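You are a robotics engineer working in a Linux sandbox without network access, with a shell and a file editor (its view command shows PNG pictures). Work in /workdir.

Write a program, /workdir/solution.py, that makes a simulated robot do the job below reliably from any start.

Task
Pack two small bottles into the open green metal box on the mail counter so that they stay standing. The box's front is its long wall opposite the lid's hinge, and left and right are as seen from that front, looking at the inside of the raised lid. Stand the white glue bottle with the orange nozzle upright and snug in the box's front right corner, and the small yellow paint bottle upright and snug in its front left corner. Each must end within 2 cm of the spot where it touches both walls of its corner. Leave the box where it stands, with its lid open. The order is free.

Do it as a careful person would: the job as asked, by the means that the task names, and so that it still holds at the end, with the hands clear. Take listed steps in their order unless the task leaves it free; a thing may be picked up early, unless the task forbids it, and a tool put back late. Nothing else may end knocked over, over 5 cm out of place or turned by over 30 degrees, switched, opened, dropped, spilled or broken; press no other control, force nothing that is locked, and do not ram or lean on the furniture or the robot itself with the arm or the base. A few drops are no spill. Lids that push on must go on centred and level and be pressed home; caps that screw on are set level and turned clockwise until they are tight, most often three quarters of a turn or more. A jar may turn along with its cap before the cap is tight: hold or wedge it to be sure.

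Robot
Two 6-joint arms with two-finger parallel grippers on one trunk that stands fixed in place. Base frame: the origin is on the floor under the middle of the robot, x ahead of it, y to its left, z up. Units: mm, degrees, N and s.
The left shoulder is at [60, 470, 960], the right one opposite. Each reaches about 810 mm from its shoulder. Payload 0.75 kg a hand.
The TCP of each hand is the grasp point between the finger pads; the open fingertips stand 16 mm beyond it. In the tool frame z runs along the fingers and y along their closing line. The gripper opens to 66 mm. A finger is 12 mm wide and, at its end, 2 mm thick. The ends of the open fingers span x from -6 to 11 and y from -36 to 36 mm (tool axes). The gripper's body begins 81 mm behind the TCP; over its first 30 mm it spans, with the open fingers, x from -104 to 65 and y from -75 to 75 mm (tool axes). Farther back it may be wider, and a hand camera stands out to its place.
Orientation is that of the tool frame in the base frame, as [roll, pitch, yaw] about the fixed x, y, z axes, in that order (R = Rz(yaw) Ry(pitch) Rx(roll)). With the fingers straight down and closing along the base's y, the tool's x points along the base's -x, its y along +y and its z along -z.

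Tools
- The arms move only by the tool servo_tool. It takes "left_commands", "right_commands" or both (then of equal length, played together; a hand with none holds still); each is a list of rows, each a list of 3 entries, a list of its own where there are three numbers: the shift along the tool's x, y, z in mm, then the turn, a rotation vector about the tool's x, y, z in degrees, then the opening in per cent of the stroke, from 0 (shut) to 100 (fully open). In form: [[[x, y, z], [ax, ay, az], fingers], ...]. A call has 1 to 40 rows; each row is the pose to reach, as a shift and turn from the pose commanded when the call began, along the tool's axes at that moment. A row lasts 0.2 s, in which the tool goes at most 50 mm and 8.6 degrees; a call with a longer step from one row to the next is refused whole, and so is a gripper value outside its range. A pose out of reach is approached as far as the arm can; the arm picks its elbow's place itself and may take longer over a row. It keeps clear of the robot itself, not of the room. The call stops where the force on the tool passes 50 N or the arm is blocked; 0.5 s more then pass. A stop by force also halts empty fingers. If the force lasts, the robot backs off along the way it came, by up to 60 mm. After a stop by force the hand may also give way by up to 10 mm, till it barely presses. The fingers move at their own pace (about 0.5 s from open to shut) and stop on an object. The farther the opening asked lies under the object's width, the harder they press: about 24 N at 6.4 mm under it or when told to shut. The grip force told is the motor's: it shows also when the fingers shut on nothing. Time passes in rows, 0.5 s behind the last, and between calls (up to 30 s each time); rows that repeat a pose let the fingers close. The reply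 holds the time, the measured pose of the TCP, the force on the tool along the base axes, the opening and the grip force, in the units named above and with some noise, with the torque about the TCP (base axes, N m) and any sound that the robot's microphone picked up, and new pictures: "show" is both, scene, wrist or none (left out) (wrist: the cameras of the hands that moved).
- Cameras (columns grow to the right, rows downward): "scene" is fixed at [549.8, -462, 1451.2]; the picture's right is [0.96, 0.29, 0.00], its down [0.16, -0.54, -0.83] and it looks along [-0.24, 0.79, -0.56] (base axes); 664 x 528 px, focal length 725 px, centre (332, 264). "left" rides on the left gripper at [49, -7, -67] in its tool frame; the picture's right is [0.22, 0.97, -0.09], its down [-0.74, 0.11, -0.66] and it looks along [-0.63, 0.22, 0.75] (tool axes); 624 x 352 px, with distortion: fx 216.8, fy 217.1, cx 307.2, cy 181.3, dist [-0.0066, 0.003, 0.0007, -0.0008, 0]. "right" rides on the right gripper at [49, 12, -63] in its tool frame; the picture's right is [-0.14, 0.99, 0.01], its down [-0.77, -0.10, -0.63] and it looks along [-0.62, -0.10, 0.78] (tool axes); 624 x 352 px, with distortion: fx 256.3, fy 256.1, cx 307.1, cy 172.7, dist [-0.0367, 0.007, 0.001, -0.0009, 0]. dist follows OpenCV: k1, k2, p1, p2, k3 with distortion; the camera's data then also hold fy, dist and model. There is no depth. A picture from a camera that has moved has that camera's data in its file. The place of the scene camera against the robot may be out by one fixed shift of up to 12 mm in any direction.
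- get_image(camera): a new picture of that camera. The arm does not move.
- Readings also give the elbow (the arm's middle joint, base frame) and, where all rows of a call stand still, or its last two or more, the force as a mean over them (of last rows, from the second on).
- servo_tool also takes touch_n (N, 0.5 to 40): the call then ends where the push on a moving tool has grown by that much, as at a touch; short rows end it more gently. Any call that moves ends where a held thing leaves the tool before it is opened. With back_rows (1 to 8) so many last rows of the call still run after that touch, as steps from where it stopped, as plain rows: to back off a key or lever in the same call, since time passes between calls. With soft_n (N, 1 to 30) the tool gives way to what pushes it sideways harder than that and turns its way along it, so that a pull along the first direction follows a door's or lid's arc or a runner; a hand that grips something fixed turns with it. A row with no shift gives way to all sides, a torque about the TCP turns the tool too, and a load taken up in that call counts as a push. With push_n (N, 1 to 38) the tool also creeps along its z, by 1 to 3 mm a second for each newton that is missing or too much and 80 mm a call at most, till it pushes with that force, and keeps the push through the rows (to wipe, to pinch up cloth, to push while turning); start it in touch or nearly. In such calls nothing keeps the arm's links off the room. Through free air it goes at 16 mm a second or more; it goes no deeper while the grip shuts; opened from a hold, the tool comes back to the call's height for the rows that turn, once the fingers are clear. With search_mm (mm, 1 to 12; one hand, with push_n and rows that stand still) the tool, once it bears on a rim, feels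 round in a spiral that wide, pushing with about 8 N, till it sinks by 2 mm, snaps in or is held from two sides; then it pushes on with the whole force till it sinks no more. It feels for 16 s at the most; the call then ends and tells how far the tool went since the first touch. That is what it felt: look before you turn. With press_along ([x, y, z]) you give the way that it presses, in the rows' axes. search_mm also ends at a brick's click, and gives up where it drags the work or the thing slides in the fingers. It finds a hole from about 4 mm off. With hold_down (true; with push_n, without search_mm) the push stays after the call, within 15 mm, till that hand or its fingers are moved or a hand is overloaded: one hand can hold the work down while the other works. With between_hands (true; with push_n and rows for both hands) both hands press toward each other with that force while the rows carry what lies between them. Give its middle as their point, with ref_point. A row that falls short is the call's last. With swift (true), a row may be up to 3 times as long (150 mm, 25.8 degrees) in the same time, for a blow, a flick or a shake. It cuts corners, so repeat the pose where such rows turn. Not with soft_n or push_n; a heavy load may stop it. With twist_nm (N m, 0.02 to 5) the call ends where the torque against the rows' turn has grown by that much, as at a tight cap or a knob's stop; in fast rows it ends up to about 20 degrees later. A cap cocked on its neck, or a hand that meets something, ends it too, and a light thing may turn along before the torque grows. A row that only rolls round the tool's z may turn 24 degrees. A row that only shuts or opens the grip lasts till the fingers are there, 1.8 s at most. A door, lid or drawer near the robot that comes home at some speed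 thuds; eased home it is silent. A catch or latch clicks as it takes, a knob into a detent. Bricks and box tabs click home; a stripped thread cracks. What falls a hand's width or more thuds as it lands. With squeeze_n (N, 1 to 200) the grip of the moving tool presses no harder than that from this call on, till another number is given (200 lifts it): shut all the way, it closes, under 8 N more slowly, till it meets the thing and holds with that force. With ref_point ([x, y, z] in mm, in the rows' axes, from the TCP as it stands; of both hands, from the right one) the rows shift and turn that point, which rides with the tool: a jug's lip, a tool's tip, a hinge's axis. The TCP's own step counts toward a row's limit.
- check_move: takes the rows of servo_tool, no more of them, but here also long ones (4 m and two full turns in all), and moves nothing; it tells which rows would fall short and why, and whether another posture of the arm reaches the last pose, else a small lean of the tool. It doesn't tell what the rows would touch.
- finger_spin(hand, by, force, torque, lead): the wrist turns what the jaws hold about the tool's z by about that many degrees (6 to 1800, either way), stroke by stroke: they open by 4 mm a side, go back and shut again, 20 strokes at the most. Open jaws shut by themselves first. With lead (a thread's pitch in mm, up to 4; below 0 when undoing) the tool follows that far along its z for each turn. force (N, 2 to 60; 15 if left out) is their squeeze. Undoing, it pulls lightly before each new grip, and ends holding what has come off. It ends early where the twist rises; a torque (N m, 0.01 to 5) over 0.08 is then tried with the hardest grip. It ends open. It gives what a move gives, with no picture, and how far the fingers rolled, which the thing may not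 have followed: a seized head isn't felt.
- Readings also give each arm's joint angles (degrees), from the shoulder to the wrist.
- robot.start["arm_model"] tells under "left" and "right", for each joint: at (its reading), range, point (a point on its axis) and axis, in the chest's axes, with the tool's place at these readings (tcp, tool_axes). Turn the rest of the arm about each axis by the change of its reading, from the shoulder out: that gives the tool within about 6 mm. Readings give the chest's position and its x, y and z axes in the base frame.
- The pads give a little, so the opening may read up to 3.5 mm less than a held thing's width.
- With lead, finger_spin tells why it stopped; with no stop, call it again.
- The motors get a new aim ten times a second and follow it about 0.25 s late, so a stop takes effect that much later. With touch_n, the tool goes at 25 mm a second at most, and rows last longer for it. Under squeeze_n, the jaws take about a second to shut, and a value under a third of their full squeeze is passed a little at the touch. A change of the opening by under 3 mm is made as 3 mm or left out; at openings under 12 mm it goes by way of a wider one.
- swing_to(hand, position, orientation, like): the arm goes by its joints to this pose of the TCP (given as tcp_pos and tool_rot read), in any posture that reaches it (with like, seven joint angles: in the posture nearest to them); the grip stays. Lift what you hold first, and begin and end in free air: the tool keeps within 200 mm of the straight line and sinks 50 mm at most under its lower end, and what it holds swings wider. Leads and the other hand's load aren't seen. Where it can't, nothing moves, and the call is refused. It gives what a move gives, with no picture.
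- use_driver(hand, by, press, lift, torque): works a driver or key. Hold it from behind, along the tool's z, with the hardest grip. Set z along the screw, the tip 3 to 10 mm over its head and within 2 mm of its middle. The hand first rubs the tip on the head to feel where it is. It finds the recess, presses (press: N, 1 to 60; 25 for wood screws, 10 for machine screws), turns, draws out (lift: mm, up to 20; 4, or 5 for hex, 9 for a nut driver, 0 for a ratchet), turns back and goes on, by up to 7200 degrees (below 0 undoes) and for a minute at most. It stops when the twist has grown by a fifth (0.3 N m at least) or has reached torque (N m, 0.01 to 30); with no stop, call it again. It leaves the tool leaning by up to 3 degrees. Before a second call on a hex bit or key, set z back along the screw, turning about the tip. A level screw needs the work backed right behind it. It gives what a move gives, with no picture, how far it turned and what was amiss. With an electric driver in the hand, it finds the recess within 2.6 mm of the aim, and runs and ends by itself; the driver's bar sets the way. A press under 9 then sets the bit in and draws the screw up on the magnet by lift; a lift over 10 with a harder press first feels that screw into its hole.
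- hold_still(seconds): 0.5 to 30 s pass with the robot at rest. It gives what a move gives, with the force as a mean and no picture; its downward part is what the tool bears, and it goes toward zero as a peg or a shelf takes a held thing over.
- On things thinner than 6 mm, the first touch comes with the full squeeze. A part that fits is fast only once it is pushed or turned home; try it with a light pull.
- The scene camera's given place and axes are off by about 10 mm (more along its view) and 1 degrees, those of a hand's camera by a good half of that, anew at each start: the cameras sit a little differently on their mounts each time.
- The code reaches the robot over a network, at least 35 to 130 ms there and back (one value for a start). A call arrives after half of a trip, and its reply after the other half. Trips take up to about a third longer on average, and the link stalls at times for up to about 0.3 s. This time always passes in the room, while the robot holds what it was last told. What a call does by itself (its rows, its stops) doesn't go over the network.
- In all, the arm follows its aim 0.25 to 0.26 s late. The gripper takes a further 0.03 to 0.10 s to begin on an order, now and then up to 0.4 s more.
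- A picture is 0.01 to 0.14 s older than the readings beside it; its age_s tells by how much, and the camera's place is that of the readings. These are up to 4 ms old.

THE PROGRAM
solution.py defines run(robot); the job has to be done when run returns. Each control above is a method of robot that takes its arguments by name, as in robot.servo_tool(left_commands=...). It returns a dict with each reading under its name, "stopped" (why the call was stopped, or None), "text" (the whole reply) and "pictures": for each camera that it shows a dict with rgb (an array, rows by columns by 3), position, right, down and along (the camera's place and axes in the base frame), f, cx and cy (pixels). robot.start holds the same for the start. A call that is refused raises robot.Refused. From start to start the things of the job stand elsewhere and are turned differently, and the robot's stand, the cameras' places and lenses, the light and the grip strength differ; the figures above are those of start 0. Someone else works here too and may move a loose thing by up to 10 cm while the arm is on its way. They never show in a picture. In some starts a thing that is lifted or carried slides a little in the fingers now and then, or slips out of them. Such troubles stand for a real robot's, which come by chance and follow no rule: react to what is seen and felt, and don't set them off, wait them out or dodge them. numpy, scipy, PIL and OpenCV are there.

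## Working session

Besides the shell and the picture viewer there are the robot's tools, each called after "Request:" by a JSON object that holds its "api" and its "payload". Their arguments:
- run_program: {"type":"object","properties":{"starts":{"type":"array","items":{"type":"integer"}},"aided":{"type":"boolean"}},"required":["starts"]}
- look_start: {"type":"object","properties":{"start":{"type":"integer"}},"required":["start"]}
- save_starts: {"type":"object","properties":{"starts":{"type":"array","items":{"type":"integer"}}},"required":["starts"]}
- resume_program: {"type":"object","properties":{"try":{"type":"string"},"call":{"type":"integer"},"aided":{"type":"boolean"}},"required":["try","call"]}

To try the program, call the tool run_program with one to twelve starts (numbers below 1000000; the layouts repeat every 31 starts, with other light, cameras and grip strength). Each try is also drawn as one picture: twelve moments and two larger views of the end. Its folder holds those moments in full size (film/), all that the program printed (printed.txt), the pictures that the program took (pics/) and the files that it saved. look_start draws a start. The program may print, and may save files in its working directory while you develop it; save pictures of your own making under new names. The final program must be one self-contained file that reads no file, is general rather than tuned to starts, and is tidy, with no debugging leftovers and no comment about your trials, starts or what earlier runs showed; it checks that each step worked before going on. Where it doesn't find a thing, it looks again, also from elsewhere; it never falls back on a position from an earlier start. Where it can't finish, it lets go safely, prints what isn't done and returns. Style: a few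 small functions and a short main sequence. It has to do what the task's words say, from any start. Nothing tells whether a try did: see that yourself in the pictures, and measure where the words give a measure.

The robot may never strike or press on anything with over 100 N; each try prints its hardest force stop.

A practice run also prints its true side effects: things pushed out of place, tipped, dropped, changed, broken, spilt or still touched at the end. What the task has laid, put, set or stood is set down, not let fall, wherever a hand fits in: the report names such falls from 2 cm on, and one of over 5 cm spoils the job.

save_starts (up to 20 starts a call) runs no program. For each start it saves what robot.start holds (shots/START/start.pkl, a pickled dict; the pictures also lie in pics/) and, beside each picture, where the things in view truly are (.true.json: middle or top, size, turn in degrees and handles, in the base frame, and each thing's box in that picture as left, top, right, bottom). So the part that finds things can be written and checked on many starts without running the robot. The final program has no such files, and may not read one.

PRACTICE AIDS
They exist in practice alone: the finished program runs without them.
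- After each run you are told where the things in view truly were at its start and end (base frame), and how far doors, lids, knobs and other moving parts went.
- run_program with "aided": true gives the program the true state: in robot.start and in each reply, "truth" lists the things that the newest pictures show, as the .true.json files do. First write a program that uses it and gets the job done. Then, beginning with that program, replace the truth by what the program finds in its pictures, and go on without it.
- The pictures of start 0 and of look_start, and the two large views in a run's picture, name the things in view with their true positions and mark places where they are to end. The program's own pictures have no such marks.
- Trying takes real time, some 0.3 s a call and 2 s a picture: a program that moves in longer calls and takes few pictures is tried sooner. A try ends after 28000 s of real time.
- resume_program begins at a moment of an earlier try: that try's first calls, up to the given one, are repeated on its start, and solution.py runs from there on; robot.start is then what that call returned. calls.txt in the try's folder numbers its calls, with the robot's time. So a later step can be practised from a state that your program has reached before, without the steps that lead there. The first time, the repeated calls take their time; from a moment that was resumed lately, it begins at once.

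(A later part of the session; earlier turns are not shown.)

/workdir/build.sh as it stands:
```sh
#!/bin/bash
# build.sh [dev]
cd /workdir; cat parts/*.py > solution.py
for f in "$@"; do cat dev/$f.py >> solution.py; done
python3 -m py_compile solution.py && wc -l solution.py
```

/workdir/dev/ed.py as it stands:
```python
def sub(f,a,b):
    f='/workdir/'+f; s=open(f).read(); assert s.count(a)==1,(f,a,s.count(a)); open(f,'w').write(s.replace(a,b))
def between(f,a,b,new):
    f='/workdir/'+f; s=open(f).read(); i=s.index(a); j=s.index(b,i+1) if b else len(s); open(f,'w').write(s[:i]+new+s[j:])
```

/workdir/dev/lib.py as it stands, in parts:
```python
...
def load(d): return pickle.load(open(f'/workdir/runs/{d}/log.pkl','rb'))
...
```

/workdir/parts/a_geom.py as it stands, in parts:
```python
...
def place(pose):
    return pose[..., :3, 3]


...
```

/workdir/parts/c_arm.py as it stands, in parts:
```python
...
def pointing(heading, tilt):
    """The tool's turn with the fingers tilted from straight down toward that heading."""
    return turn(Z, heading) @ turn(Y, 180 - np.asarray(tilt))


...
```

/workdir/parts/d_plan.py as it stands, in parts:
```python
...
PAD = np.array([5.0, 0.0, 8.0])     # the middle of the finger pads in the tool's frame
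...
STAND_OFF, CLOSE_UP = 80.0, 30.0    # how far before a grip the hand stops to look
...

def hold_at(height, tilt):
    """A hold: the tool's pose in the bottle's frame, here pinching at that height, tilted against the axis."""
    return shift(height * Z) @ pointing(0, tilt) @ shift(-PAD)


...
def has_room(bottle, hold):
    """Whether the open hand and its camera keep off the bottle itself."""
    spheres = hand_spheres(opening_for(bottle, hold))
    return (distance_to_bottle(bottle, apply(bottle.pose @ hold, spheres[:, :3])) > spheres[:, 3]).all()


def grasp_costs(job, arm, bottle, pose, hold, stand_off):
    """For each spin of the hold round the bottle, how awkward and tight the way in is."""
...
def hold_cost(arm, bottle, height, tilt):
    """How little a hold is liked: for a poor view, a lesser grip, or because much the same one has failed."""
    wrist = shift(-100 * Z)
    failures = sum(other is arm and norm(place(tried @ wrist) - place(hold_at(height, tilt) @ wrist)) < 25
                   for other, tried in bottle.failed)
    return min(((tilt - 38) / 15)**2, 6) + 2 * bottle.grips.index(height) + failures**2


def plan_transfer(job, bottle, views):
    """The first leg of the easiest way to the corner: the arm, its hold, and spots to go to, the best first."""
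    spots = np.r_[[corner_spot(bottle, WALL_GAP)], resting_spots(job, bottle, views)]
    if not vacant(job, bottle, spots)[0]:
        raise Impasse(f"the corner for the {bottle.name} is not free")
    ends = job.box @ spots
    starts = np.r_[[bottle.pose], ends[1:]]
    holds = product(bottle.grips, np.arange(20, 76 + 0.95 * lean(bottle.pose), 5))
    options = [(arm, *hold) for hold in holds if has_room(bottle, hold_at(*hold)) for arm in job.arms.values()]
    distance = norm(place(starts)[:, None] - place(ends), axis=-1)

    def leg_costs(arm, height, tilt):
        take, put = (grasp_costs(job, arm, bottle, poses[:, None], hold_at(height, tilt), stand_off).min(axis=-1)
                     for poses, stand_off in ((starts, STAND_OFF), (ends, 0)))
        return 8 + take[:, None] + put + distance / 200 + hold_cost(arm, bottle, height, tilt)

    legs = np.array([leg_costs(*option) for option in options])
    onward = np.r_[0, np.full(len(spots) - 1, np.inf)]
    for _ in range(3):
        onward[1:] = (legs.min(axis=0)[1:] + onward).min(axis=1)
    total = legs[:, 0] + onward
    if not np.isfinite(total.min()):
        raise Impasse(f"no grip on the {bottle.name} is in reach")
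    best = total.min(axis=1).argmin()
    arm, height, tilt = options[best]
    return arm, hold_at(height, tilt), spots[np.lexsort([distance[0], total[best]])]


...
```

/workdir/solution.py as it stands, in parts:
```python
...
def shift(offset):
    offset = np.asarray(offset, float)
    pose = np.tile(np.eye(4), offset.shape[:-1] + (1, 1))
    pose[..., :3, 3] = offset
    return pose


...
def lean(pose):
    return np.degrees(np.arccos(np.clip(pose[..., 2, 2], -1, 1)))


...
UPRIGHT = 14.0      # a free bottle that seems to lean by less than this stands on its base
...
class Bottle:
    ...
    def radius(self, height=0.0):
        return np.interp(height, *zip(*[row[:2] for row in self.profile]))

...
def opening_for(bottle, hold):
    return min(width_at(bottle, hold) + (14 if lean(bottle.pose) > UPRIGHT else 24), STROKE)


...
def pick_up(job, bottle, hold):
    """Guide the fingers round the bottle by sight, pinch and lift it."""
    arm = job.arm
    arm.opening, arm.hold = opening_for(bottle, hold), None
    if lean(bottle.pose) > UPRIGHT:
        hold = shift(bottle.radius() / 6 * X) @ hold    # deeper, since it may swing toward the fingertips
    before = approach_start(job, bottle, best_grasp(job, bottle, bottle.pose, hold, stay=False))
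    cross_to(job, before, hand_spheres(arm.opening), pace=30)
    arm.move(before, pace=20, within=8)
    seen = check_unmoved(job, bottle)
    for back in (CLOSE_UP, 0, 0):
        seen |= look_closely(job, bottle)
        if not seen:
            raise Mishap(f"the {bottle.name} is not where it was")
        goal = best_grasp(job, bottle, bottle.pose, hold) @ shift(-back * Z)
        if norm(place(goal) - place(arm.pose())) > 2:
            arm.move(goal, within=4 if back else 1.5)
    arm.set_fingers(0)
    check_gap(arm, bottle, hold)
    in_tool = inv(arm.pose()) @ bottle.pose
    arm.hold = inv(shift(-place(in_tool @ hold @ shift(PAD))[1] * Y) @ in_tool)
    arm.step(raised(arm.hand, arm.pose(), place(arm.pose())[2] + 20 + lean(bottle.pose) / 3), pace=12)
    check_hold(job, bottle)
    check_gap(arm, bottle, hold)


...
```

```bash
cd /workdir && diff -rq parts old/parts9; cat > dev/z.py <<'E'
from ed import *
A,B,C,D,M=['parts/'+x+'.py' for x in ('a_geom','b_vision','c_arm','d_plan','e_main')]
sub(M,'''    arm.opening, arm.hold = opening_for(bottle, hold), None
''','''    arm.opening, arm.hold = opening_for(bottle, hold), None
    if lean(bottle.pose) > UPRIGHT:
        hold = shift(bottle.radius() / 6 * X) @ hold    # deeper, since it may swing toward the fingertips
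''')
E
cd dev && python3 z.py && cd .. && ./build.sh spy; grep -n -A10 "^def poses_in_fingers" solution.py
```

```text
1204 solution.py
417:def poses_in_fingers(bottle, pads):
418-    """Poses to which a held bottle may have slid or swung."""
419-    slides = shift(grid(np.arange(-15, 22, 3), [0], np.arange(-15, 22, 3)))
420-    return pads @ (slides[:, None] @ turn(Y, np.arange(-90, 91, 10.0))).reshape(-1, 4, 4) @ inv(pads) @ bottle.pose
421-
422-
423-# ---------------------------------------------------------------- arms
424-
425-SHOULDER = {"left": np.array([60.0, 470, 960]), "right": np.array([60.0, -470, 960])}
426-UPPER_ARM, FOREARM, HAND_LENGTH, LONGEST_SPAN = 305.9, 300.0, 199.7, 593.0
427-STROKE = 66.0
```

Request:
{"api": "resume_program", "payload": {"try": "042_start263", "call": 253, "aided": true}}

```text
start 263: the program ran to its end; ended at 490 s after 61 calls; force stops 0; side effects: none; picture: runs/047_start263/film.png
truly, at the start (base frame, mm): glue bottle middle [592.0, -116.0, 922.0], turned -156.0 degrees; cash box inside top [557.0, 122.0, 855.0], turned -87.0 degrees; acrylic paint bottle middle [519.0, -205.0, 901.0], turned 46.0 degrees; cash box middle [557.0, 122.0, 887.0], turned -87.0 degrees; sticker pack middle [671.0, -209.0, 854.0], turned -64.0 degrees; cash box lid middle [671.0, 128.0, 1006.0], turned to 105.0 degrees (shut 0.0, open 105.0); label maker V key middle [582.0, -458.0, 879.0], slid to -0.0 (shut 0.0, open 3.0); label maker B key middle [579.0, -475.0, 879.0], slid to -0.0 (shut 0.0, open 3.0); note card pack middle [685.0, -334.0, 854.0], turned -87.0 degrees
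truly, at the end (base frame, mm): 
truly, parts that move: cash box lid turns from 0 (shut) to 105 (open) degrees: 105 at the start, 105 to 105 on the way, 105 at the end; label maker V key slides from 0 (shut) to 3 (open) mm: -0 at the start, -0 to -0 on the way, -0 at the end; label maker B key slides from 0 (shut) to 3 (open) mm: -0 at the start, -0 to -0 on the way, -0 at the end; label maker switch slides from 0 (shut) to 16 (open) mm: 0 at the start, 0 to 0 on the way, 0 at the end; label maker Z key slides from 0 (shut) to 3 (open) mm: -0 at the start, -0 to -0 on the way, -0 at the end; label maker X key slides from 0 (shut) to 3 (open) mm: -0 at the start, -0 to -0 on the way, -0 at the end; label maker A key slides from 0 (shut) to 3 (open) mm: -0 at the start, -0 to -0 on the way, -0 at the end; label maker C key slides from 0 (shut) to 3 (open) mm: -0 at the start, -0 to -0 on the way, -0 at the end
```

```bash
cd /workdir && d=$(ls -d runs/* | tail -1); echo $d; grep -E "PLAN|hold pad|MISHAP|STOP|fingers|miss" $d/out.txt | cut -c1-130 | uniq; cat old/parts9/*.py > solution.py
```

```text
runs/047_start263
 397.1 c6 align left [0.9 0.4 -0.5 -1.9 0.6 0.3] box [556 120 850] [2.6] n230 fingers78
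 397.1 c8 miss paint bottle 7.4
 397.1 c10 miss glue bottle inf
 410.0 c15 align right [0.3 0.6 -1.0 -3.6 2.3 -2.2] box [556 120 850] [2.6] n243 fingers78
 413.9 c19 miss glue bottle inf
 413.9 c19 PLAN glue bottle right pad[0 0 108] tilt55 to [-52 -88 2]
 444.7 c35   fingers 0 gap 23.1 at [-123 -216 22] q [50 -55 89 -33 30 -104]
 446.9 c37   hold pad[5 -1 106] tilt37 gap 23.1 off [0.6 0.7 -0.6 -3.8 1.6 -2.2]
 459.7 c41   hold pad[5 -1 107] tilt38 gap 23.1 off [0.7 0.6 -0.6 -3.5 1.7 -2.0]
 464.4 c45   hold pad[5 -1 107] tilt38 gap 23.1 off [0.8 0.7 -0.7 -3.6 1.6 -2.1]
 467.2 c47   hold pad[5 -1 107] tilt38 gap 23.1 off [0.8 0.7 -0.8 -3.6 1.7 -2.1]
 477.0 c54   fingers 47 gap 47.0 at [-50 -84 112] q [49 -38 43 -2 42 9]
 479.6 c57 miss glue bottle 3.7
 479.6 c59 miss paint bottle 7.0
```

```bash
cd /workdir; cp old/parts9/*.py parts/; cat > dev/z.py <<'E'
from ed import *
A,B,C,D,M=['parts/'+x+'.py' for x in ('a_geom','b_vision','c_arm','d_plan','e_main')]
sub(D,'''def hold_at(height, tilt):
    """A hold: the tool's pose in the bottle's frame, here pinching at that height, tilted against the axis."""
    return shift(height * Z) @ pointing(0, tilt) @ shift(-PAD)
''','''def hold_at(bottle, height, tilt):
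    """A hold: the tool's pose in the bottle's frame, here pinching at that height, tilted against the axis.

    A fallen bottle is taken deeper, since it swings in the fingers as it is lifted.
    """
    depth = bottle.radius() / 6 if lean(bottle.pose) > UPRIGHT else 0
    return shift(height * Z + depth * X) @ pointing(0, tilt) @ shift(-PAD)
''')
sub(D,'''    wrist = shift(-100 * Z)
    failures = sum(other is arm and norm(place(tried @ wrist) - place(hold_at(height, tilt) @ wrist)) < 25
''','''    hold, wrist = hold_at(bottle, height, tilt), shift(-100 * Z)
    failures = sum(other is arm and norm(place(tried @ wrist) - place(hold @ wrist)) < 25
''')
sub(D,'''    holds = product(bottle.grips, np.arange(20, 76 + 0.95 * lean(bottle.pose), 5))
    options = [(arm, *hold) for hold in holds if has_room(bottle, hold_at(*hold)) for arm in job.arms.values()]
''','''    holds = product(bottle.grips, np.arange(20, 76 + 0.95 * lean(bottle.pose), 5))
    options = [(arm, *hold) for hold in holds if has_room(bottle, hold_at(bottle, *hold)) for arm in job.arms.values()]
''')
sub(D,'''        take, put = (grasp_costs(job, arm, bottle, poses[:, None], hold_at(height, tilt), stand_off).min(axis=-1)
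''','''        take, put = (grasp_costs(job, arm, bottle, poses[:, None], hold_at(bottle, height, tilt), stand_off).min(-1)
''')
sub(D,'return arm, hold_at(height, tilt), spots','return arm, hold_at(bottle, height, tilt), spots')
E
cd dev && python3 z.py; cd ..; grep -n "hold_at" parts/*.py dev/spy.py dev/drop.py | cut -c1-140; cat dev/t_var.py; ls dev/t_fall*; nproc
```

```text
parts/d_plan.py:47:def hold_at(bottle, height, tilt):
parts/d_plan.py:148:    hold, wrist = hold_at(bottle, height, tilt), shift(-100 * Z)
parts/d_plan.py:162:    options = [(arm, *hold) for hold in holds if has_room(bottle, hold_at(bottle, *hold)) for arm in job.arms.values()]
parts/d_plan.py:166:        take, put = (grasp_costs(job, arm, bottle, poses[:, None], hold_at(bottle, height, tilt), stand_off).min(-1)
parts/d_plan.py:179:    return arm, hold_at(bottle, height, tilt), spots[np.lexsort([distance[0], total[best]])]
from t_fall import *
import lib
def show(C,res,path='v.png'):
    ims=[]
    for (s,B,Q,i),r in zip(C,res):
        if r[0]: continue
        im=np.full((150,230,3),255,np.uint8); px=lambda p:np.int32(np.c_[60-0.4*p[:,1],80-0.4*p[:,0]])
        cv2.polylines(im,[px(np.array([[-85,-120],[85,-120],[85,120],[-85,120.]]))],1,(0,120,0))
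        for b,q,col in zip(the_bottles(),Q,((0,190,220),(0,90,255))):
            for c,_ in bottle_model(b): cv2.fillPoly(im,[cv2.convexHull(px(apply(inv(B)@q,c)))],col)
        job=Job(R); job.box=B
        for b,q in zip(job.bottles,Q): b.pose=q
        b=job.bottles[i]
        n=sum(np.isfinite(lib.grasp_costs(job,a,b,b.pose,lib.hold_at(h,t),STAND_OFF).min()) for a in job.arms.values() for h in b.grips for t in range(20,165,5) if lib.has_room(b,lib.hold_at(h,t)))
        cv2.putText(im,f'{s} {"PG"[i]} box {place(B)[0]:.0f},{place(B)[1]:.0f} takes {n}',(2,12),0,0.42,(0,0,0)); im[0]=im[:,0]=0; ims.append(im)
    if ims: tile(ims,6,path)
if __name__=='__main__':
    for code in sys.argv[1:]: exec(code,lib.__dict__)
    C=pickle.load(open('fail_cases2.pkl','rb')); n=len(C); C+=pickle.load(open('fail_cases.pkl','rb'))
    res=mp.Pool(2).map(one,C)
    for nm,rr in (('box',res[:n]),('counter',res[n:])): print(nm,'still failing',[(sum(1-r[0] for r in rr if r[1]==i),len([r for r in rr if r[1]==i])) for i in (0,1)])
    print('cpu %.1f'%np.mean([r[-1] for r in res])); show(C,res)
dev/t_fall.py
dev/t_fall2.py
2
```

```bash
cd /workdir && cat dev/t_fall.py | cut -c1-220; head -5 dev/lib.py | cut -c1-200
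```

```text
from lib import *
import multiprocessing as mp
class R: start={}
class V:
    def shows(s,c,p): return np.ones(p.shape[:-1])
def cases(n=4):
    rng=np.random.default_rng(1); out=[]
    for s in range(500,531):
        d,T=shot(s)
        if 'cash box inside' not in T or any(x not in T for x in TN.values()): continue
        B=tbox(T); P=[shift(np.array(T[TN[b.name]]['centre'])-b.height/2*Z) for b in the_bottles()]
        for i,b in enumerate(the_bottles()):
            k=0
            while k<n:
                p=shift(place(P[i])+np.r_[rng.normal(0,20,2),b.radius()])@turn(Z,rng.uniform(0,360))@shift([b.radius(),rng.normal(0,25),0])@turn(Y,90)
                hs=np.linspace(0,b.height,12); pts=apply(p,np.outer(hs,Z))
                if (distance_to_box(B,pts)-b.radius(hs)).min()<0 or apply(inv(B),pts)[4,0]<-90: continue
                Q=list(P); Q[i]=p
                if i==1: Q[0]=B@corner_spot(the_bottles()[0],5)
                else:
                    g=the_bottles()[1]; g.pose=P[1]
                    if (distance_to_bottle(g,pts)-b.radius(hs)).min()<0: continue
                out.append((s,B,Q,i)); k+=1
    return out
def one(c):
    s,B,Q,i=c; job=Job(R); job.box=B
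    for b,q in zip(job.bottles,Q): b.pose=q
    b=job.bottles[i]; t=time.process_time()
    try: arm,hold,spots=plan_transfer(job,b,[V()]); r=1
    except Mishap: r=0
    return r,i,s,place(b.pose)[:2].round(),round(np.degrees(np.arctan2(b.pose[1,2],b.pose[0,2]))),place(inv(B)@b.pose)[:2].round(),time.process_time()-t
if __name__=='__main__':
    if not os.path.exists('cases.pkl'): pickle.dump(cases(),open('cases.pkl','wb'))
    C=pickle.load(open('cases.pkl','rb'))
    res=mp.Pool(2).map(one,C)
    for i in (0,1): print(i,np.mean([r[0] for r in res if r[1]==i]).round(2),len([r for r in res if r[1]==i]))
    print('cpu',np.mean([r[-1] for r in res]))
    if len(sys.argv)>1:
        for r in res:
            if not r[0]: print(*r[1:-1],end=' ;  ')
import sys,json,glob,time,pickle,os
for f in sorted(glob.glob('/workdir/parts/*.py')): exec(compile(open(f).read(),f,'exec'))
np.set_printoptions(suppress=True,precision=1,linewidth=170)
TN={'paint bottle':'acrylic paint bottle','glue bottle':'glue bottle'}
def shot(s):
```

```bash
cd /workdir/dev && cat > t_deep.py <<'E'
from t_fall import *
import lib
if __name__=='__main__':
    C=pickle.load(open('cases.pkl','rb'))
    res=mp.Pool(2).map(one,C)
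    bad=[c for c,r in zip(C,res) if not r[0]]
    print('deep: no plan',[sum(c[3]==i for c in bad) for i in (0,1)],'of',len(C)//2,'each',flush=True)
    exec("def hold_at(b,h,t): return shift(h*Z)@pointing(0,t)@shift(-PAD)",lib.__dict__)
    res=mp.Pool(2).map(one,bad)
    print('of these, plain depth has a plan',[sum(r[0] for r in res if r[1]==i) for i in (0,1)])
E
OMP_NUM_THREADS=1 timeout 570 python3 t_deep.py
```

```text
deep: no plan [0, 9] of 112 each
of these, plain depth has a plan [0, 4]
```

```bash
cd /workdir; cp old/parts9/*.py parts/; cat > dev/z.py <<'E'
from ed import *
A,B,C,D,M=['parts/'+x+'.py' for x in ('a_geom','b_vision','c_arm','d_plan','e_main')]
sub(D,'''def plan_transfer(job, bottle, views):''','''def firm_hold(job, arm, bottle, hold):
    """The hold, made deeper where that fits if the bottle has fallen, since it then swings in the fingers."""
    deeper = shift(bottle.radius() / 6 * X) @ hold
    reached = np.isfinite(grasp_costs(job, arm, bottle, bottle.pose, deeper, STAND_OFF)).any()
    return deeper if lean(bottle.pose) > UPRIGHT and reached and has_room(bottle, deeper) else hold


def plan_transfer(job, bottle, views):''')
sub(D,'return arm, hold_at(height, tilt), spots','return arm, firm_hold(job, arm, bottle, hold_at(height, tilt)), spots')
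E
cd dev && python3 z.py; cd ..; ./build.sh; python3 dev/tidy.py; ./build.sh spy
```

```text
1117 solution.py
long []
big plan_transfer 25
1209 solution.py
```

Request:
{"api": "resume_program", "payload": {"try": "042_start263", "call": 253, "aided": true}}

```text
start 263: the program ran to its end; ended at 489 s after 60 calls; force stops 0; side effects: none; picture: runs/048_start263/film.png
truly, at the start (base frame, mm): glue bottle middle [592.0, -116.0, 922.0], turned -156.0 degrees; cash box inside top [557.0, 122.0, 855.0], turned -87.0 degrees; acrylic paint bottle middle [519.0, -205.0, 901.0], turned 46.0 degrees; cash box middle [557.0, 122.0, 887.0], turned -87.0 degrees; sticker pack middle [671.0, -209.0, 854.0], turned -64.0 degrees; cash box lid middle [671.0, 128.0, 1006.0], turned to 105.0 degrees (shut 0.0, open 105.0); label maker V key middle [582.0, -458.0, 879.0], slid to -0.0 (shut 0.0, open 3.0); label maker B key middle [579.0, -475.0, 879.0], slid to -0.0 (shut 0.0, open 3.0); note card pack middle [685.0, -334.0, 854.0], turned -87.0 degrees
truly, at the end (base frame, mm): 
truly, parts that move: cash box lid turns from 0 (shut) to 105 (open) degrees: 105 at the start, 105 to 105 on the way, 105 at the end; label maker V key slides from 0 (shut) to 3 (open) mm: -0 at the start, -0 to -0 on the way, -0 at the end; label maker B key slides from 0 (shut) to 3 (open) mm: -0 at the start, -0 to -0 on the way, -0 at the end; label maker switch slides from 0 (shut) to 16 (open) mm: 0 at the start, 0 to 0 on the way, 0 at the end; label maker Z key slides from 0 (shut) to 3 (open) mm: -0 at the start, -0 to -0 on the way, -0 at the end; label maker X key slides from 0 (shut) to 3 (open) mm: -0 at the start, -0 to -0 on the way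, -0 at the end; label maker A key slides from 0 (shut) to 3 (open) mm: -0 at the start, -0 to -0 on the way, -0 at the end; label maker C key slides from 0 (shut) to 3 (open) mm: -0 at the start, -0 to -0 on the way, -0 at the end
```

Request:
{"api": "resume_program", "payload": {"try": "042_start263", "call": 168, "aided": true}}

```text
start 263: the program ran to its end; ended at 361 s after 65 calls; force stops 0; side effects: none; picture: runs/049_start263/film.png
truly, at the start (base frame, mm): glue bottle middle [592.0, -116.0, 922.0], turned -156.0 degrees; cash box inside top [557.0, 122.0, 855.0], turned -87.0 degrees; acrylic paint bottle middle [519.0, -205.0, 901.0], turned 46.0 degrees; cash box middle [557.0, 122.0, 887.0], turned -87.0 degrees; sticker pack middle [671.0, -209.0, 854.0], turned -64.0 degrees; cash box lid middle [671.0, 128.0, 1006.0], turned to 105.0 degrees (shut 0.0, open 105.0); label maker V key middle [582.0, -458.0, 879.0], slid to -0.0 (shut 0.0, open 3.0); label maker B key middle [579.0, -475.0, 879.0], slid to -0.0 (shut 0.0, open 3.0); note card pack middle [685.0, -334.0, 854.0], turned -87.0 degrees
truly, at the end (base frame, mm): 
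truly, parts that move: cash box lid turns from 0 (shut) to 105 (open) degrees: 105 at the start, 105 to 105 on the way, 105 at the end; label maker V key slides from 0 (shut) to 3 (open) mm: -0 at the start, -0 to -0 on the way, -0 at the end; label maker B key slides from 0 (shut) to 3 (open) mm: -0 at the start, -0 to -0 on the way, -0 at the end; label maker H key slides from 0 (shut) to 3 (open) mm: -0 at the start, -0 to -0 on the way, -0 at the end; label maker U key slides from 0 (shut) to 3 (open) mm: -0 at the start, -0 to -0 on the way, -0 at the end; laminator switch slides from 0 (shut) to 16 (open) mm: 0 at the start, 0 to 0 on the way, 0 at the end; label maker switch slides from 0 (shut) to 16 (open) mm: 0 at the start, 0 to 0 on the way, 0 at the end; label maker Z key slides from 0 (shut) to 3 (open) mm: -0 at the start, -0 to -0 on the way, -0 at the end
```

```bash
cd /workdir && for d in $(ls -d runs/* | tail -2); do echo $d; grep -E "PLAN|hold pad|MISHAP|STOP|miss" $d/out.txt | sed 's/ off .*//' | cut -c1-130 | uniq; done; cat dev/drop.py; cat old/parts9/*.py > solution.py
```

```text
runs/048_start263
 397.1 c8 miss paint bottle 7.4
 397.1 c10 miss glue bottle inf
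 413.9 c19 miss glue bottle inf
 413.9 c19 PLAN glue bottle right pad[4 0 108] tilt55 to [-52 -88 2]
 444.4 c35   hold pad[6 -1 106] tilt37 gap 23.1
 457.2 c39   hold pad[5 -1 106] tilt38 gap 23.1
 461.8 c43   hold pad[5 -1 106] tilt38 gap 22.9
 464.6 c45   hold pad[5 -1 106] tilt38 gap 22.9
 478.0 c56 miss glue bottle 6.8
 478.0 c58 miss paint bottle 7.2
runs/049_start263
 264.3 c8 miss paint bottle 7.1
 264.3 c10 miss glue bottle inf
 281.6 c19 miss glue bottle inf
 281.6 c19 PLAN glue bottle right pad[4 0 108] tilt55 to [-52 -88 2]
 314.9 c37   hold pad[4 1 106] tilt41 gap 23.1
 329.4 c42   hold pad[4 1 112] tilt33 gap 23.1
 333.9 c46   hold pad[4 1 112] tilt33 gap 23.1
 338.5 c50   hold pad[4 1 111] tilt33 gap 23.1
 351.1 c61 miss glue bottle 6.2
 351.1 c63 miss paint bottle 7.4


# ---- dev: let go on purpose once per bottle, to exercise the recovery
_rng=None; _dropped=set(); _ct=cross_to
def cross_to(job,goal,spheres,pace,load=None):
    global _rng
    if _rng is None: _rng=np.random.default_rng(int(abs(place(job.box)).sum()*10))
    if load and load.name not in _dropped and abs(place(inv(job.box)@goal)[1])<120:
        _dropped.add(load.name); arm=job.arm
        c=route(job,goal,spheres,load); path=line(arm.hand,*c,10)
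        arm.move(c[0],pace,6,blocked=25); arm.move(path[int(_rng.uniform(0.25,1)*len(path))],pace,6,blocked=25)
        base=place(arm.pose()@inv(arm.hold)); inside=abs(apply(inv(job.box),base[None])[0,1])<95
        for k in range(40):
            a=_rng.uniform(-1,1)*(180 if inside else 100); ax=turn(Z,a)[:3,1]
            t=shift(base+5*Z)@turn(ax,22)@shift(-base)@arm.pose()
            if np.isfinite(strain(arm,line(arm.hand,arm.pose(),t,10))).all() and clearance(job.box,job.others(load),t[None],hand_spheres(50)).min()>10:
                arm.step(t,10); break
        _p('MISHAP FORCED DROP at',_r(apply(inv(job.box),base[None])),'toward',round(a),k); arm.set_fingers(50); arm.set_fingers(0)
        raise Mishap('forced')
    return _ct(job,goal,spheres,pace,load)
```

```bash
cd /workdir; ./build.sh spy drop
```

```text
1229 solution.py
```

Request:
{"api": "run_program", "payload": {"starts": [192,193,194,195], "aided": true}}

```text
start 192: the program ran to its end; ended at 440 s after 312 calls; force stops 0; side effects: acrylic paint bottle tipped; acrylic paint bottle on the floor; acrylic paint bottle was dropped, not set down; glue bottle was dropped, not set down; glue bottle was let fall 26 cm into its place; picture: runs/050_start192/film.png
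truly, at the start (base frame, mm): glue bottle middle [582.0, 50.0, 937.0], turned -82.0 degrees; cash box inside top [565.0, 243.0, 870.0], turned -86.0 degrees; acrylic paint bottle middle [542.0, -64.0, 916.0], turned 34.0 degrees; cash box middle [565.0, 243.0, 902.0], turned -86.0 degrees; cash box lid middle [679.0, 251.0, 1021.0], turned to 105.0 degrees (shut 0.0, open 105.0); tape roll middle [551.0, 465.0, 879.0], turned 115.0 degrees; label maker Z key middle [579.0, -300.0, 895.0], slid to -0.0 (shut 0.0, open 3.0); label maker A key middle [598.0, -294.0, 895.0], slid to -0.0 (shut 0.0, open 3.0); label maker S key middle [599.0, -311.0, 895.0], slid to -0.0 (shut 0.0, open 3.0); label maker Q key middle [618.0, -287.0, 895.0], slid to -0.0 (shut 0.0, open 3.0); outgoing parcel middle [543.0, 693.0, 912.0], turned -82.0 degrees; label maker W key middle [619.0, -304.0, 895.0], slid to -0.0 (shut 0.0, open 3.0)
truly, at the end (base frame, mm): glue bottle middle [514.0, 151.0, 941.0], turned -31.0 degrees; cash box inside top [565.0, 244.0, 870.0], turned -86.0 degrees; outgoing parcel middle [543.0, 693.0, 912.0], turned -82.0 degrees; tape roll middle [551.0, 465.0, 879.0], turned 115.0 degrees; label maker print key middle [581.0, -446.0, 895.0], slid to -0.0 (shut 0.0, open 3.0); label maker clear key middle [580.0, -427.0, 895.0], slid to -0.0 (shut 0.0, open 3.0); label maker M key middle [583.0, -405.0, 895.0], slid to -0.0 (shut 0.0, open 3.0); label maker N key middle [582.0, -388.0, 895.0], slid to -0.0 (shut 0.0, open 3.0); label maker L key middle [604.0, -434.0, 895.0], slid to -0.0 (shut 0.0, open 3.0); label maker B key middle [581.0, -370.0, 895.0], slid to -0.0 (shut 0.0, open 3.0); label maker K key middle [603.0, -416.0, 895.0], slid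 to -0.0 (shut 0.0, open 3.0); label maker J key middle [602.0, -399.0, 895.0], slid to -0.0 (shut 0.0, open 3.0); label maker V key middle [581.0, -353.0, 895.0], slid to -0.0 (shut 0.0, open 3.0); label maker H key middle [602.0, -381.0, 895.0], slid to -0.0 (shut 0.0, open 3.0); label maker switch middle [561.0, -305.0, 900.0], slid to 0.0 (shut 0.0, open 16.0); label maker C key middle [580.0, -335.0, 895.0], slid to -0.0 (shut 0.0, open 3.0)
truly, parts that move: cash box lid turns from 0 (shut) to 105 (open) degrees: 105 at the start, 104.1 to 105 on the way, 104.2 at the end; label maker Z key slides from 0 (shut) to 3 (open) mm: -0 at the start, -0 to -0 on the way, -0 at the end; label maker A key slides from 0 (shut) to 3 (open) mm: -0 at the start, -0 to -0 on the way, -0 at the end; label maker S key slides from 0 (shut) to 3 (open) mm: -0 at the start, -0 to -0 on the way, -0 at the end; label maker Q key slides from 0 (shut) to 3 (open) mm: -0 at the start, -0 to -0 on the way, -0 at the end; label maker W key slides from 0 (shut) to 3 (open) mm: -0 at the start, -0 to -0 on the way, -0 at the end; label maker L key slides from 0 (shut) to 3 (open) mm: -0 at the start, -0 to -0 on the way, -0 at the end; label maker M key slides from 0 (shut) to 3 (open) mm: -0 at the start, -0 to -0 on the way, -0 at the end
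Setback with the paint bottle: the paint bottle has left the fingers
Setback with the paint bottle: the paint bottle is nowhere to be seen
Setback with the glue bottle: the glue bottle has left the fingers
Setback with the paint bottle: the paint bottle is nowhere to be seen
Setback with the paint bottle: the paint bottle is nowhere to be seen
Setback with the paint bottle: the paint bottle is nowhere to be seen
Setback with the paint bottle: the paint bottle is nowhere to be seen
Setback with the paint bottle: the paint bottle is nowhere to be seen
Not done: the paint bottle is not seen standing in its corner.

start 193: the program ran to its end; ended at 372 s after 244 calls; force stops 0; side effects: acrylic paint bottle was dropped, not set down; acrylic paint bottle was let fall 12 cm into its place; picture: runs/050_start193/film.png
truly, at the start (base frame, mm): glue bottle middle [641.0, -72.0, 933.0], turned -84.0 degrees; cash box inside top [608.0, 151.0, 866.0], turned -91.0 degrees; acrylic paint bottle middle [600.0, -152.0, 912.0], turned -109.0 degrees; cash box middle [608.0, 151.0, 898.0], turned -91.0 degrees; cash box lid middle [721.0, 148.0, 1017.0], turned to 105.0 degrees (shut 0.0, open 105.0); tape roll middle [594.0, 429.0, 875.0], turned -88.0 degrees
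truly, at the end (base frame, mm): glue bottle middle [550.0, 65.0, 936.0], turned -35.0 degrees; cash box inside top [605.0, 152.0, 866.0], turned -90.0 degrees; acrylic paint bottle middle [546.0, 249.0, 915.0], turned -175.0 degrees; outgoing parcel middle [628.0, 601.0, 933.0], turned -87.0 degrees; tape roll middle [594.0, 429.0, 875.0], turned -88.0 degrees
truly, parts that move: cash box lid turns from 0 (shut) to 105 (open) degrees: 105 at the start, 105 to 105 on the way, 105 at the end; label maker print key slides from 0 (shut) to 3 (open) mm: -0 at the start, -0 to -0 on the way, -0 at the end; label maker switch slides from 0 (shut) to 16 (open) mm: 0 at the start, 0 to 0 on the way, 0 at the end; label maker Z key slides from 0 (shut) to 3 (open) mm: -0 at the start, -0 to -0 on the way, -0 at the end; laminator switch slides from 0 (shut) to 16 (open) mm: 0 at the start, 0 to 0 on the way, 0 at the end; sealer arm turns from 0 (shut) to 16 (open) degrees: -0 at the start, -0 to -0 on the way, -0 at the end; label maker clear key slides from 0 (shut) to 3 (open) mm: -0 at the start, -0 to -0 on the way, -0 at the end; label maker A key slides from 0 (shut) to 3 (open) mm: -0 at the start, -0 to -0 on the way, -0 at the end
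Setback with the paint bottle: the paint bottle has left the fingers
Setback with the glue bottle: the glue bottle has left the fingers

start 194: the program ran to its end; ended at 360 s after 246 calls; force stops 0; side effects: none; picture: runs/050_start194/film.png
truly, at the start (base frame, mm): glue bottle middle [600.0, 37.0, 929.0], turned -167.0 degrees; cash box inside top [552.0, 235.0, 862.0], turned -83.0 degrees; acrylic paint bottle middle [570.0, -59.0, 908.0], turned 91.0 degrees; cash box middle [552.0, 235.0, 894.0], turned -83.0 degrees; cash box lid middle [664.0, 249.0, 1013.0], turned to 105.0 degrees (shut 0.0, open 105.0); tape roll middle [531.0, 498.0, 871.0], turned -96.0 degrees; label maker switch middle [627.0, -293.0, 891.0], slid to 0.0 (shut 0.0, open 16.0)
truly, at the end (base frame, mm): glue bottle middle [508.0, 140.0, 932.0], turned -62.0 degrees; cash box inside top [552.0, 234.0, 862.0], turned -83.0 degrees; acrylic paint bottle middle [478.0, 321.0, 911.0], turned 24.0 degrees; outgoing parcel middle [506.0, 683.0, 904.0], turned -79.0 degrees; tape roll middle [531.0, 498.0, 871.0], turned -96.0 degrees
truly, parts that move: cash box lid turns from 0 (shut) to 105 (open) degrees: 105 at the start, 105 to 105 on the way, 105 at the end; label maker switch slides from 0 (shut) to 16 (open) mm: 0 at the start, 0 to 0 on the way, 0 at the end; postage print key slides from 0 (shut) to 3 (open) mm: -0 at the start, -0 to -0 on the way, -0 at the end; laminator switch slides from 0 (shut) to 16 (open) mm: 0 at the start, 0 to 0 on the way, 0 at the end; sealer arm turns from 0 (shut) to 16 (open) degrees: -0 at the start, -0 to -0 on the way, -0 at the end; mail counter second top drawer slides from 0 (shut) to 406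 (open) mm: 0 at the start, 0 to 0 on the way, 0 at the end; label maker Z key slides from 0 (shut) to 3 (open) mm: -0 at the start, -0 to -0 on the way, -0 at the end; postage zero key slides from 0 (shut) to 3 (open) mm: -0 at the start, -0 to -0 on the way, -0 at the end
Setback with the paint bottle: the paint bottle has left the fingers
Setback with the glue bottle: the glue bottle has left the fingers

start 195: the program ran to its end; ended at 269 s after 166 calls; force stops 0; side effects: none; picture: runs/050_start195/film.png
truly, at the start (base frame, mm): glue bottle middle [636.0, -148.0, 920.0], turned 165.0 degrees; cash box inside top [573.0, 47.0, 853.0], turned -85.0 degrees; acrylic paint bottle middle [595.0, -248.0, 899.0], turned -134.0 degrees; cash box middle [573.0, 47.0, 885.0], turned -85.0 degrees; cash box lid middle [686.0, 57.0, 1004.0], turned to 105.0 degrees (shut 0.0, open 105.0); tape roll middle [594.0, 264.0, 862.0], turned -33.0 degrees
truly, at the end (base frame, mm): glue bottle middle [530.0, -43.0, 923.0], turned -20.0 degrees; cash box inside top [573.0, 47.0, 853.0], turned -85.0 degrees; acrylic paint bottle middle [501.0, 133.0, 902.0], turned -141.0 degrees; outgoing parcel middle [539.0, 496.0, 940.0], turned -165.0 degrees; marker middle [471.0, 791.0, 859.0], turned -77.0 degrees
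truly, parts that move: cash box lid turns from 0 (shut) to 105 (open) degrees: 105 at the start, 105 to 105 on the way, 105 at the end; postage print key slides from 0 (shut) to 3 (open) mm: -0 at the start, -0 to -0 on the way, -0 at the end; sealer arm turns from 0 (shut) to 16 (open) degrees: -0 at the start, -0 to -0 on the way, -0 at the end; label maker A key slides from 0 (shut) to 3 (open) mm: -0 at the start, -0 to -0 on the way, -0 at the end; label maker Q key slides from 0 (shut) to 3 (open) mm: -0 at the start, -0 to -0 on the way, -0 at the end; label maker W key slides from 0 (shut) to 3 (open) mm: -0 at the start, -0 to -0 on the way, -0 at the end; laminator switch slides from 0 (shut) to 16 (open) mm: 0 at the start, 0 to 0 on the way, 0 at the end; mail counter second top drawer slides from 0 (shut) to 406 (open) mm: 0 at the start, 0 to 0 on the way, 0 at the end
Setback with the paint bottle: the paint bottle has left the fingers
Setback with the glue bottle: the glue bottle has left the fingers
```

```bash
cd /workdir && for d in $(ls -d runs/* | tail -4); do echo $d; grep -E "PLAN|MISHAP|STOP" $d/out.txt | cut -c8-110 | uniq; grep " miss " $d/out.txt | tail -2 | cut -c8-; done; ./build.sh
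```

```text
runs/050_start192
c10 PLAN paint bottle left pad[0 0 90] tilt55 to [-61 96 2]
c31 MISHAP FORCED DROP at [-41 -133 145] toward 45 0
c35 MISHAP in carry forced
c35 MISHAP in check_hold the paint bottle has left the fingers
c65 MISHAP in locate the paint bottle is nowhere to be seen
c67 PLAN glue bottle right pad[0 0 108] tilt55 to [-42 -205 0]
c103 PLAN glue bottle left pad[0 0 108] tilt45 to [-52 -88 2]
c130 MISHAP FORCED DROP at [-36 -79 295] toward -174 1
c134 MISHAP in carry forced
c134 MISHAP in check_hold the glue bottle has left the fingers
c143 PLAN glue bottle left pad[4 0 108] tilt65 to [-52 -88 2]
c206 MISHAP in locate the paint bottle is nowhere to be seen
c232 MISHAP in locate the paint bottle is nowhere to be seen
c258 MISHAP in locate the paint bottle is nowhere to be seen
c284 MISHAP in locate the paint bottle is nowhere to be seen
c310 MISHAP in locate the paint bottle is nowhere to be seen
c182 miss glue bottle 7.7
c182 miss glue bottle 7.7
runs/050_start193
c10 PLAN paint bottle right pad[0 0 90] tilt45 to [-51 -175 0]
c53 PLAN paint bottle left pad[0 0 90] tilt45 to [-61 96 2]
c77 MISHAP FORCED DROP at [-53 -21 98] toward 106 0
c81 MISHAP in carry forced
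c81 MISHAP in check_hold the paint bottle has left the fingers
c90 PLAN paint bottle left pad[3 0 56] tilt60 to [0 -23 2]
c129 PLAN paint bottle left pad[0 0 90] tilt40 to [-61 96 2]
c166 PLAN glue bottle right pad[0 0 108] tilt60 to [-52 -88 2]
c190 MISHAP FORCED DROP at [3 -148 96] toward -51 2
c194 MISHAP in carry forced
c194 MISHAP in check_hold the glue bottle has left the fingers
c203 PLAN glue bottle right pad[4 0 108] tilt65 to [-52 -88 2]
c242 miss paint bottle 6.0
c242 miss paint bottle 6.0
runs/050_start194
c10 PLAN paint bottle right pad[0 0 90] tilt45 to [-51 -205 0]
c55 PLAN paint bottle left pad[0 0 90] tilt35 to [-61 96 2]
c77 MISHAP FORCED DROP at [-48 -76 101] toward -165 0
c81 MISHAP in carry forced
c81 MISHAP in check_hold the paint bottle has left the fingers
c90 PLAN paint bottle left pad[3 0 90] tilt100 to [-61 96 2]
c134 PLAN paint bottle left pad[0 0 90] tilt35 to [-61 96 2]
c170 PLAN glue bottle left pad[0 0 108] tilt45 to [-52 -88 2]
c193 MISHAP FORCED DROP at [-31 -95 103] toward -119 1
c197 MISHAP in carry forced
c197 MISHAP in check_hold the glue bottle has left the fingers
c206 PLAN glue bottle left pad[4 0 108] tilt90 to [-52 -88 2]
c244 miss paint bottle 2.6
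c244 miss paint bottle 2.6
runs/050_start195
c10 PLAN paint bottle right pad[0 0 90] tilt45 to [-51 -23 2]
c35 MISHAP FORCED DROP at [-38 -86 97] toward -105 0
c39 MISHAP in carry forced
c39 MISHAP in check_hold the paint bottle has left the fingers
c50 PLAN paint bottle left pad[3 0 90] tilt60 to [-61 96 2]
c89 PLAN glue bottle right pad[0 0 108] tilt40 to [-52 -88 2]
c111 MISHAP FORCED DROP at [-4 -130 89] toward -55 4
c115 MISHAP in carry forced
c115 MISHAP in check_hold the glue bottle has left the fingers
c124 PLAN glue bottle right pad[4 0 108] tilt50 to [-52 -88 2]
c164 miss paint bottle 4.3
c164 miss paint bottle 4.3
1117 solution.py
```

```bash
cd /workdir && ./build.sh && python3 dev/tidy.py && rm -rf old/parts10 && cp -r parts old/parts10 && grep -nE "open\(|pickle|truth|_Spy|FORCED|import " solution.py
```

```text
1117 solution.py
long []
big plan_transfer 25
7:from contextlib import suppress
8:from dataclasses import dataclass, field
9:from itertools import product
11:import cv2
12:import numpy as np
13:from numpy.linalg import inv, norm
14:from scipy.ndimage import gaussian_filter, map_coordinates
15:from scipy.spatial.transform import Rotation
```

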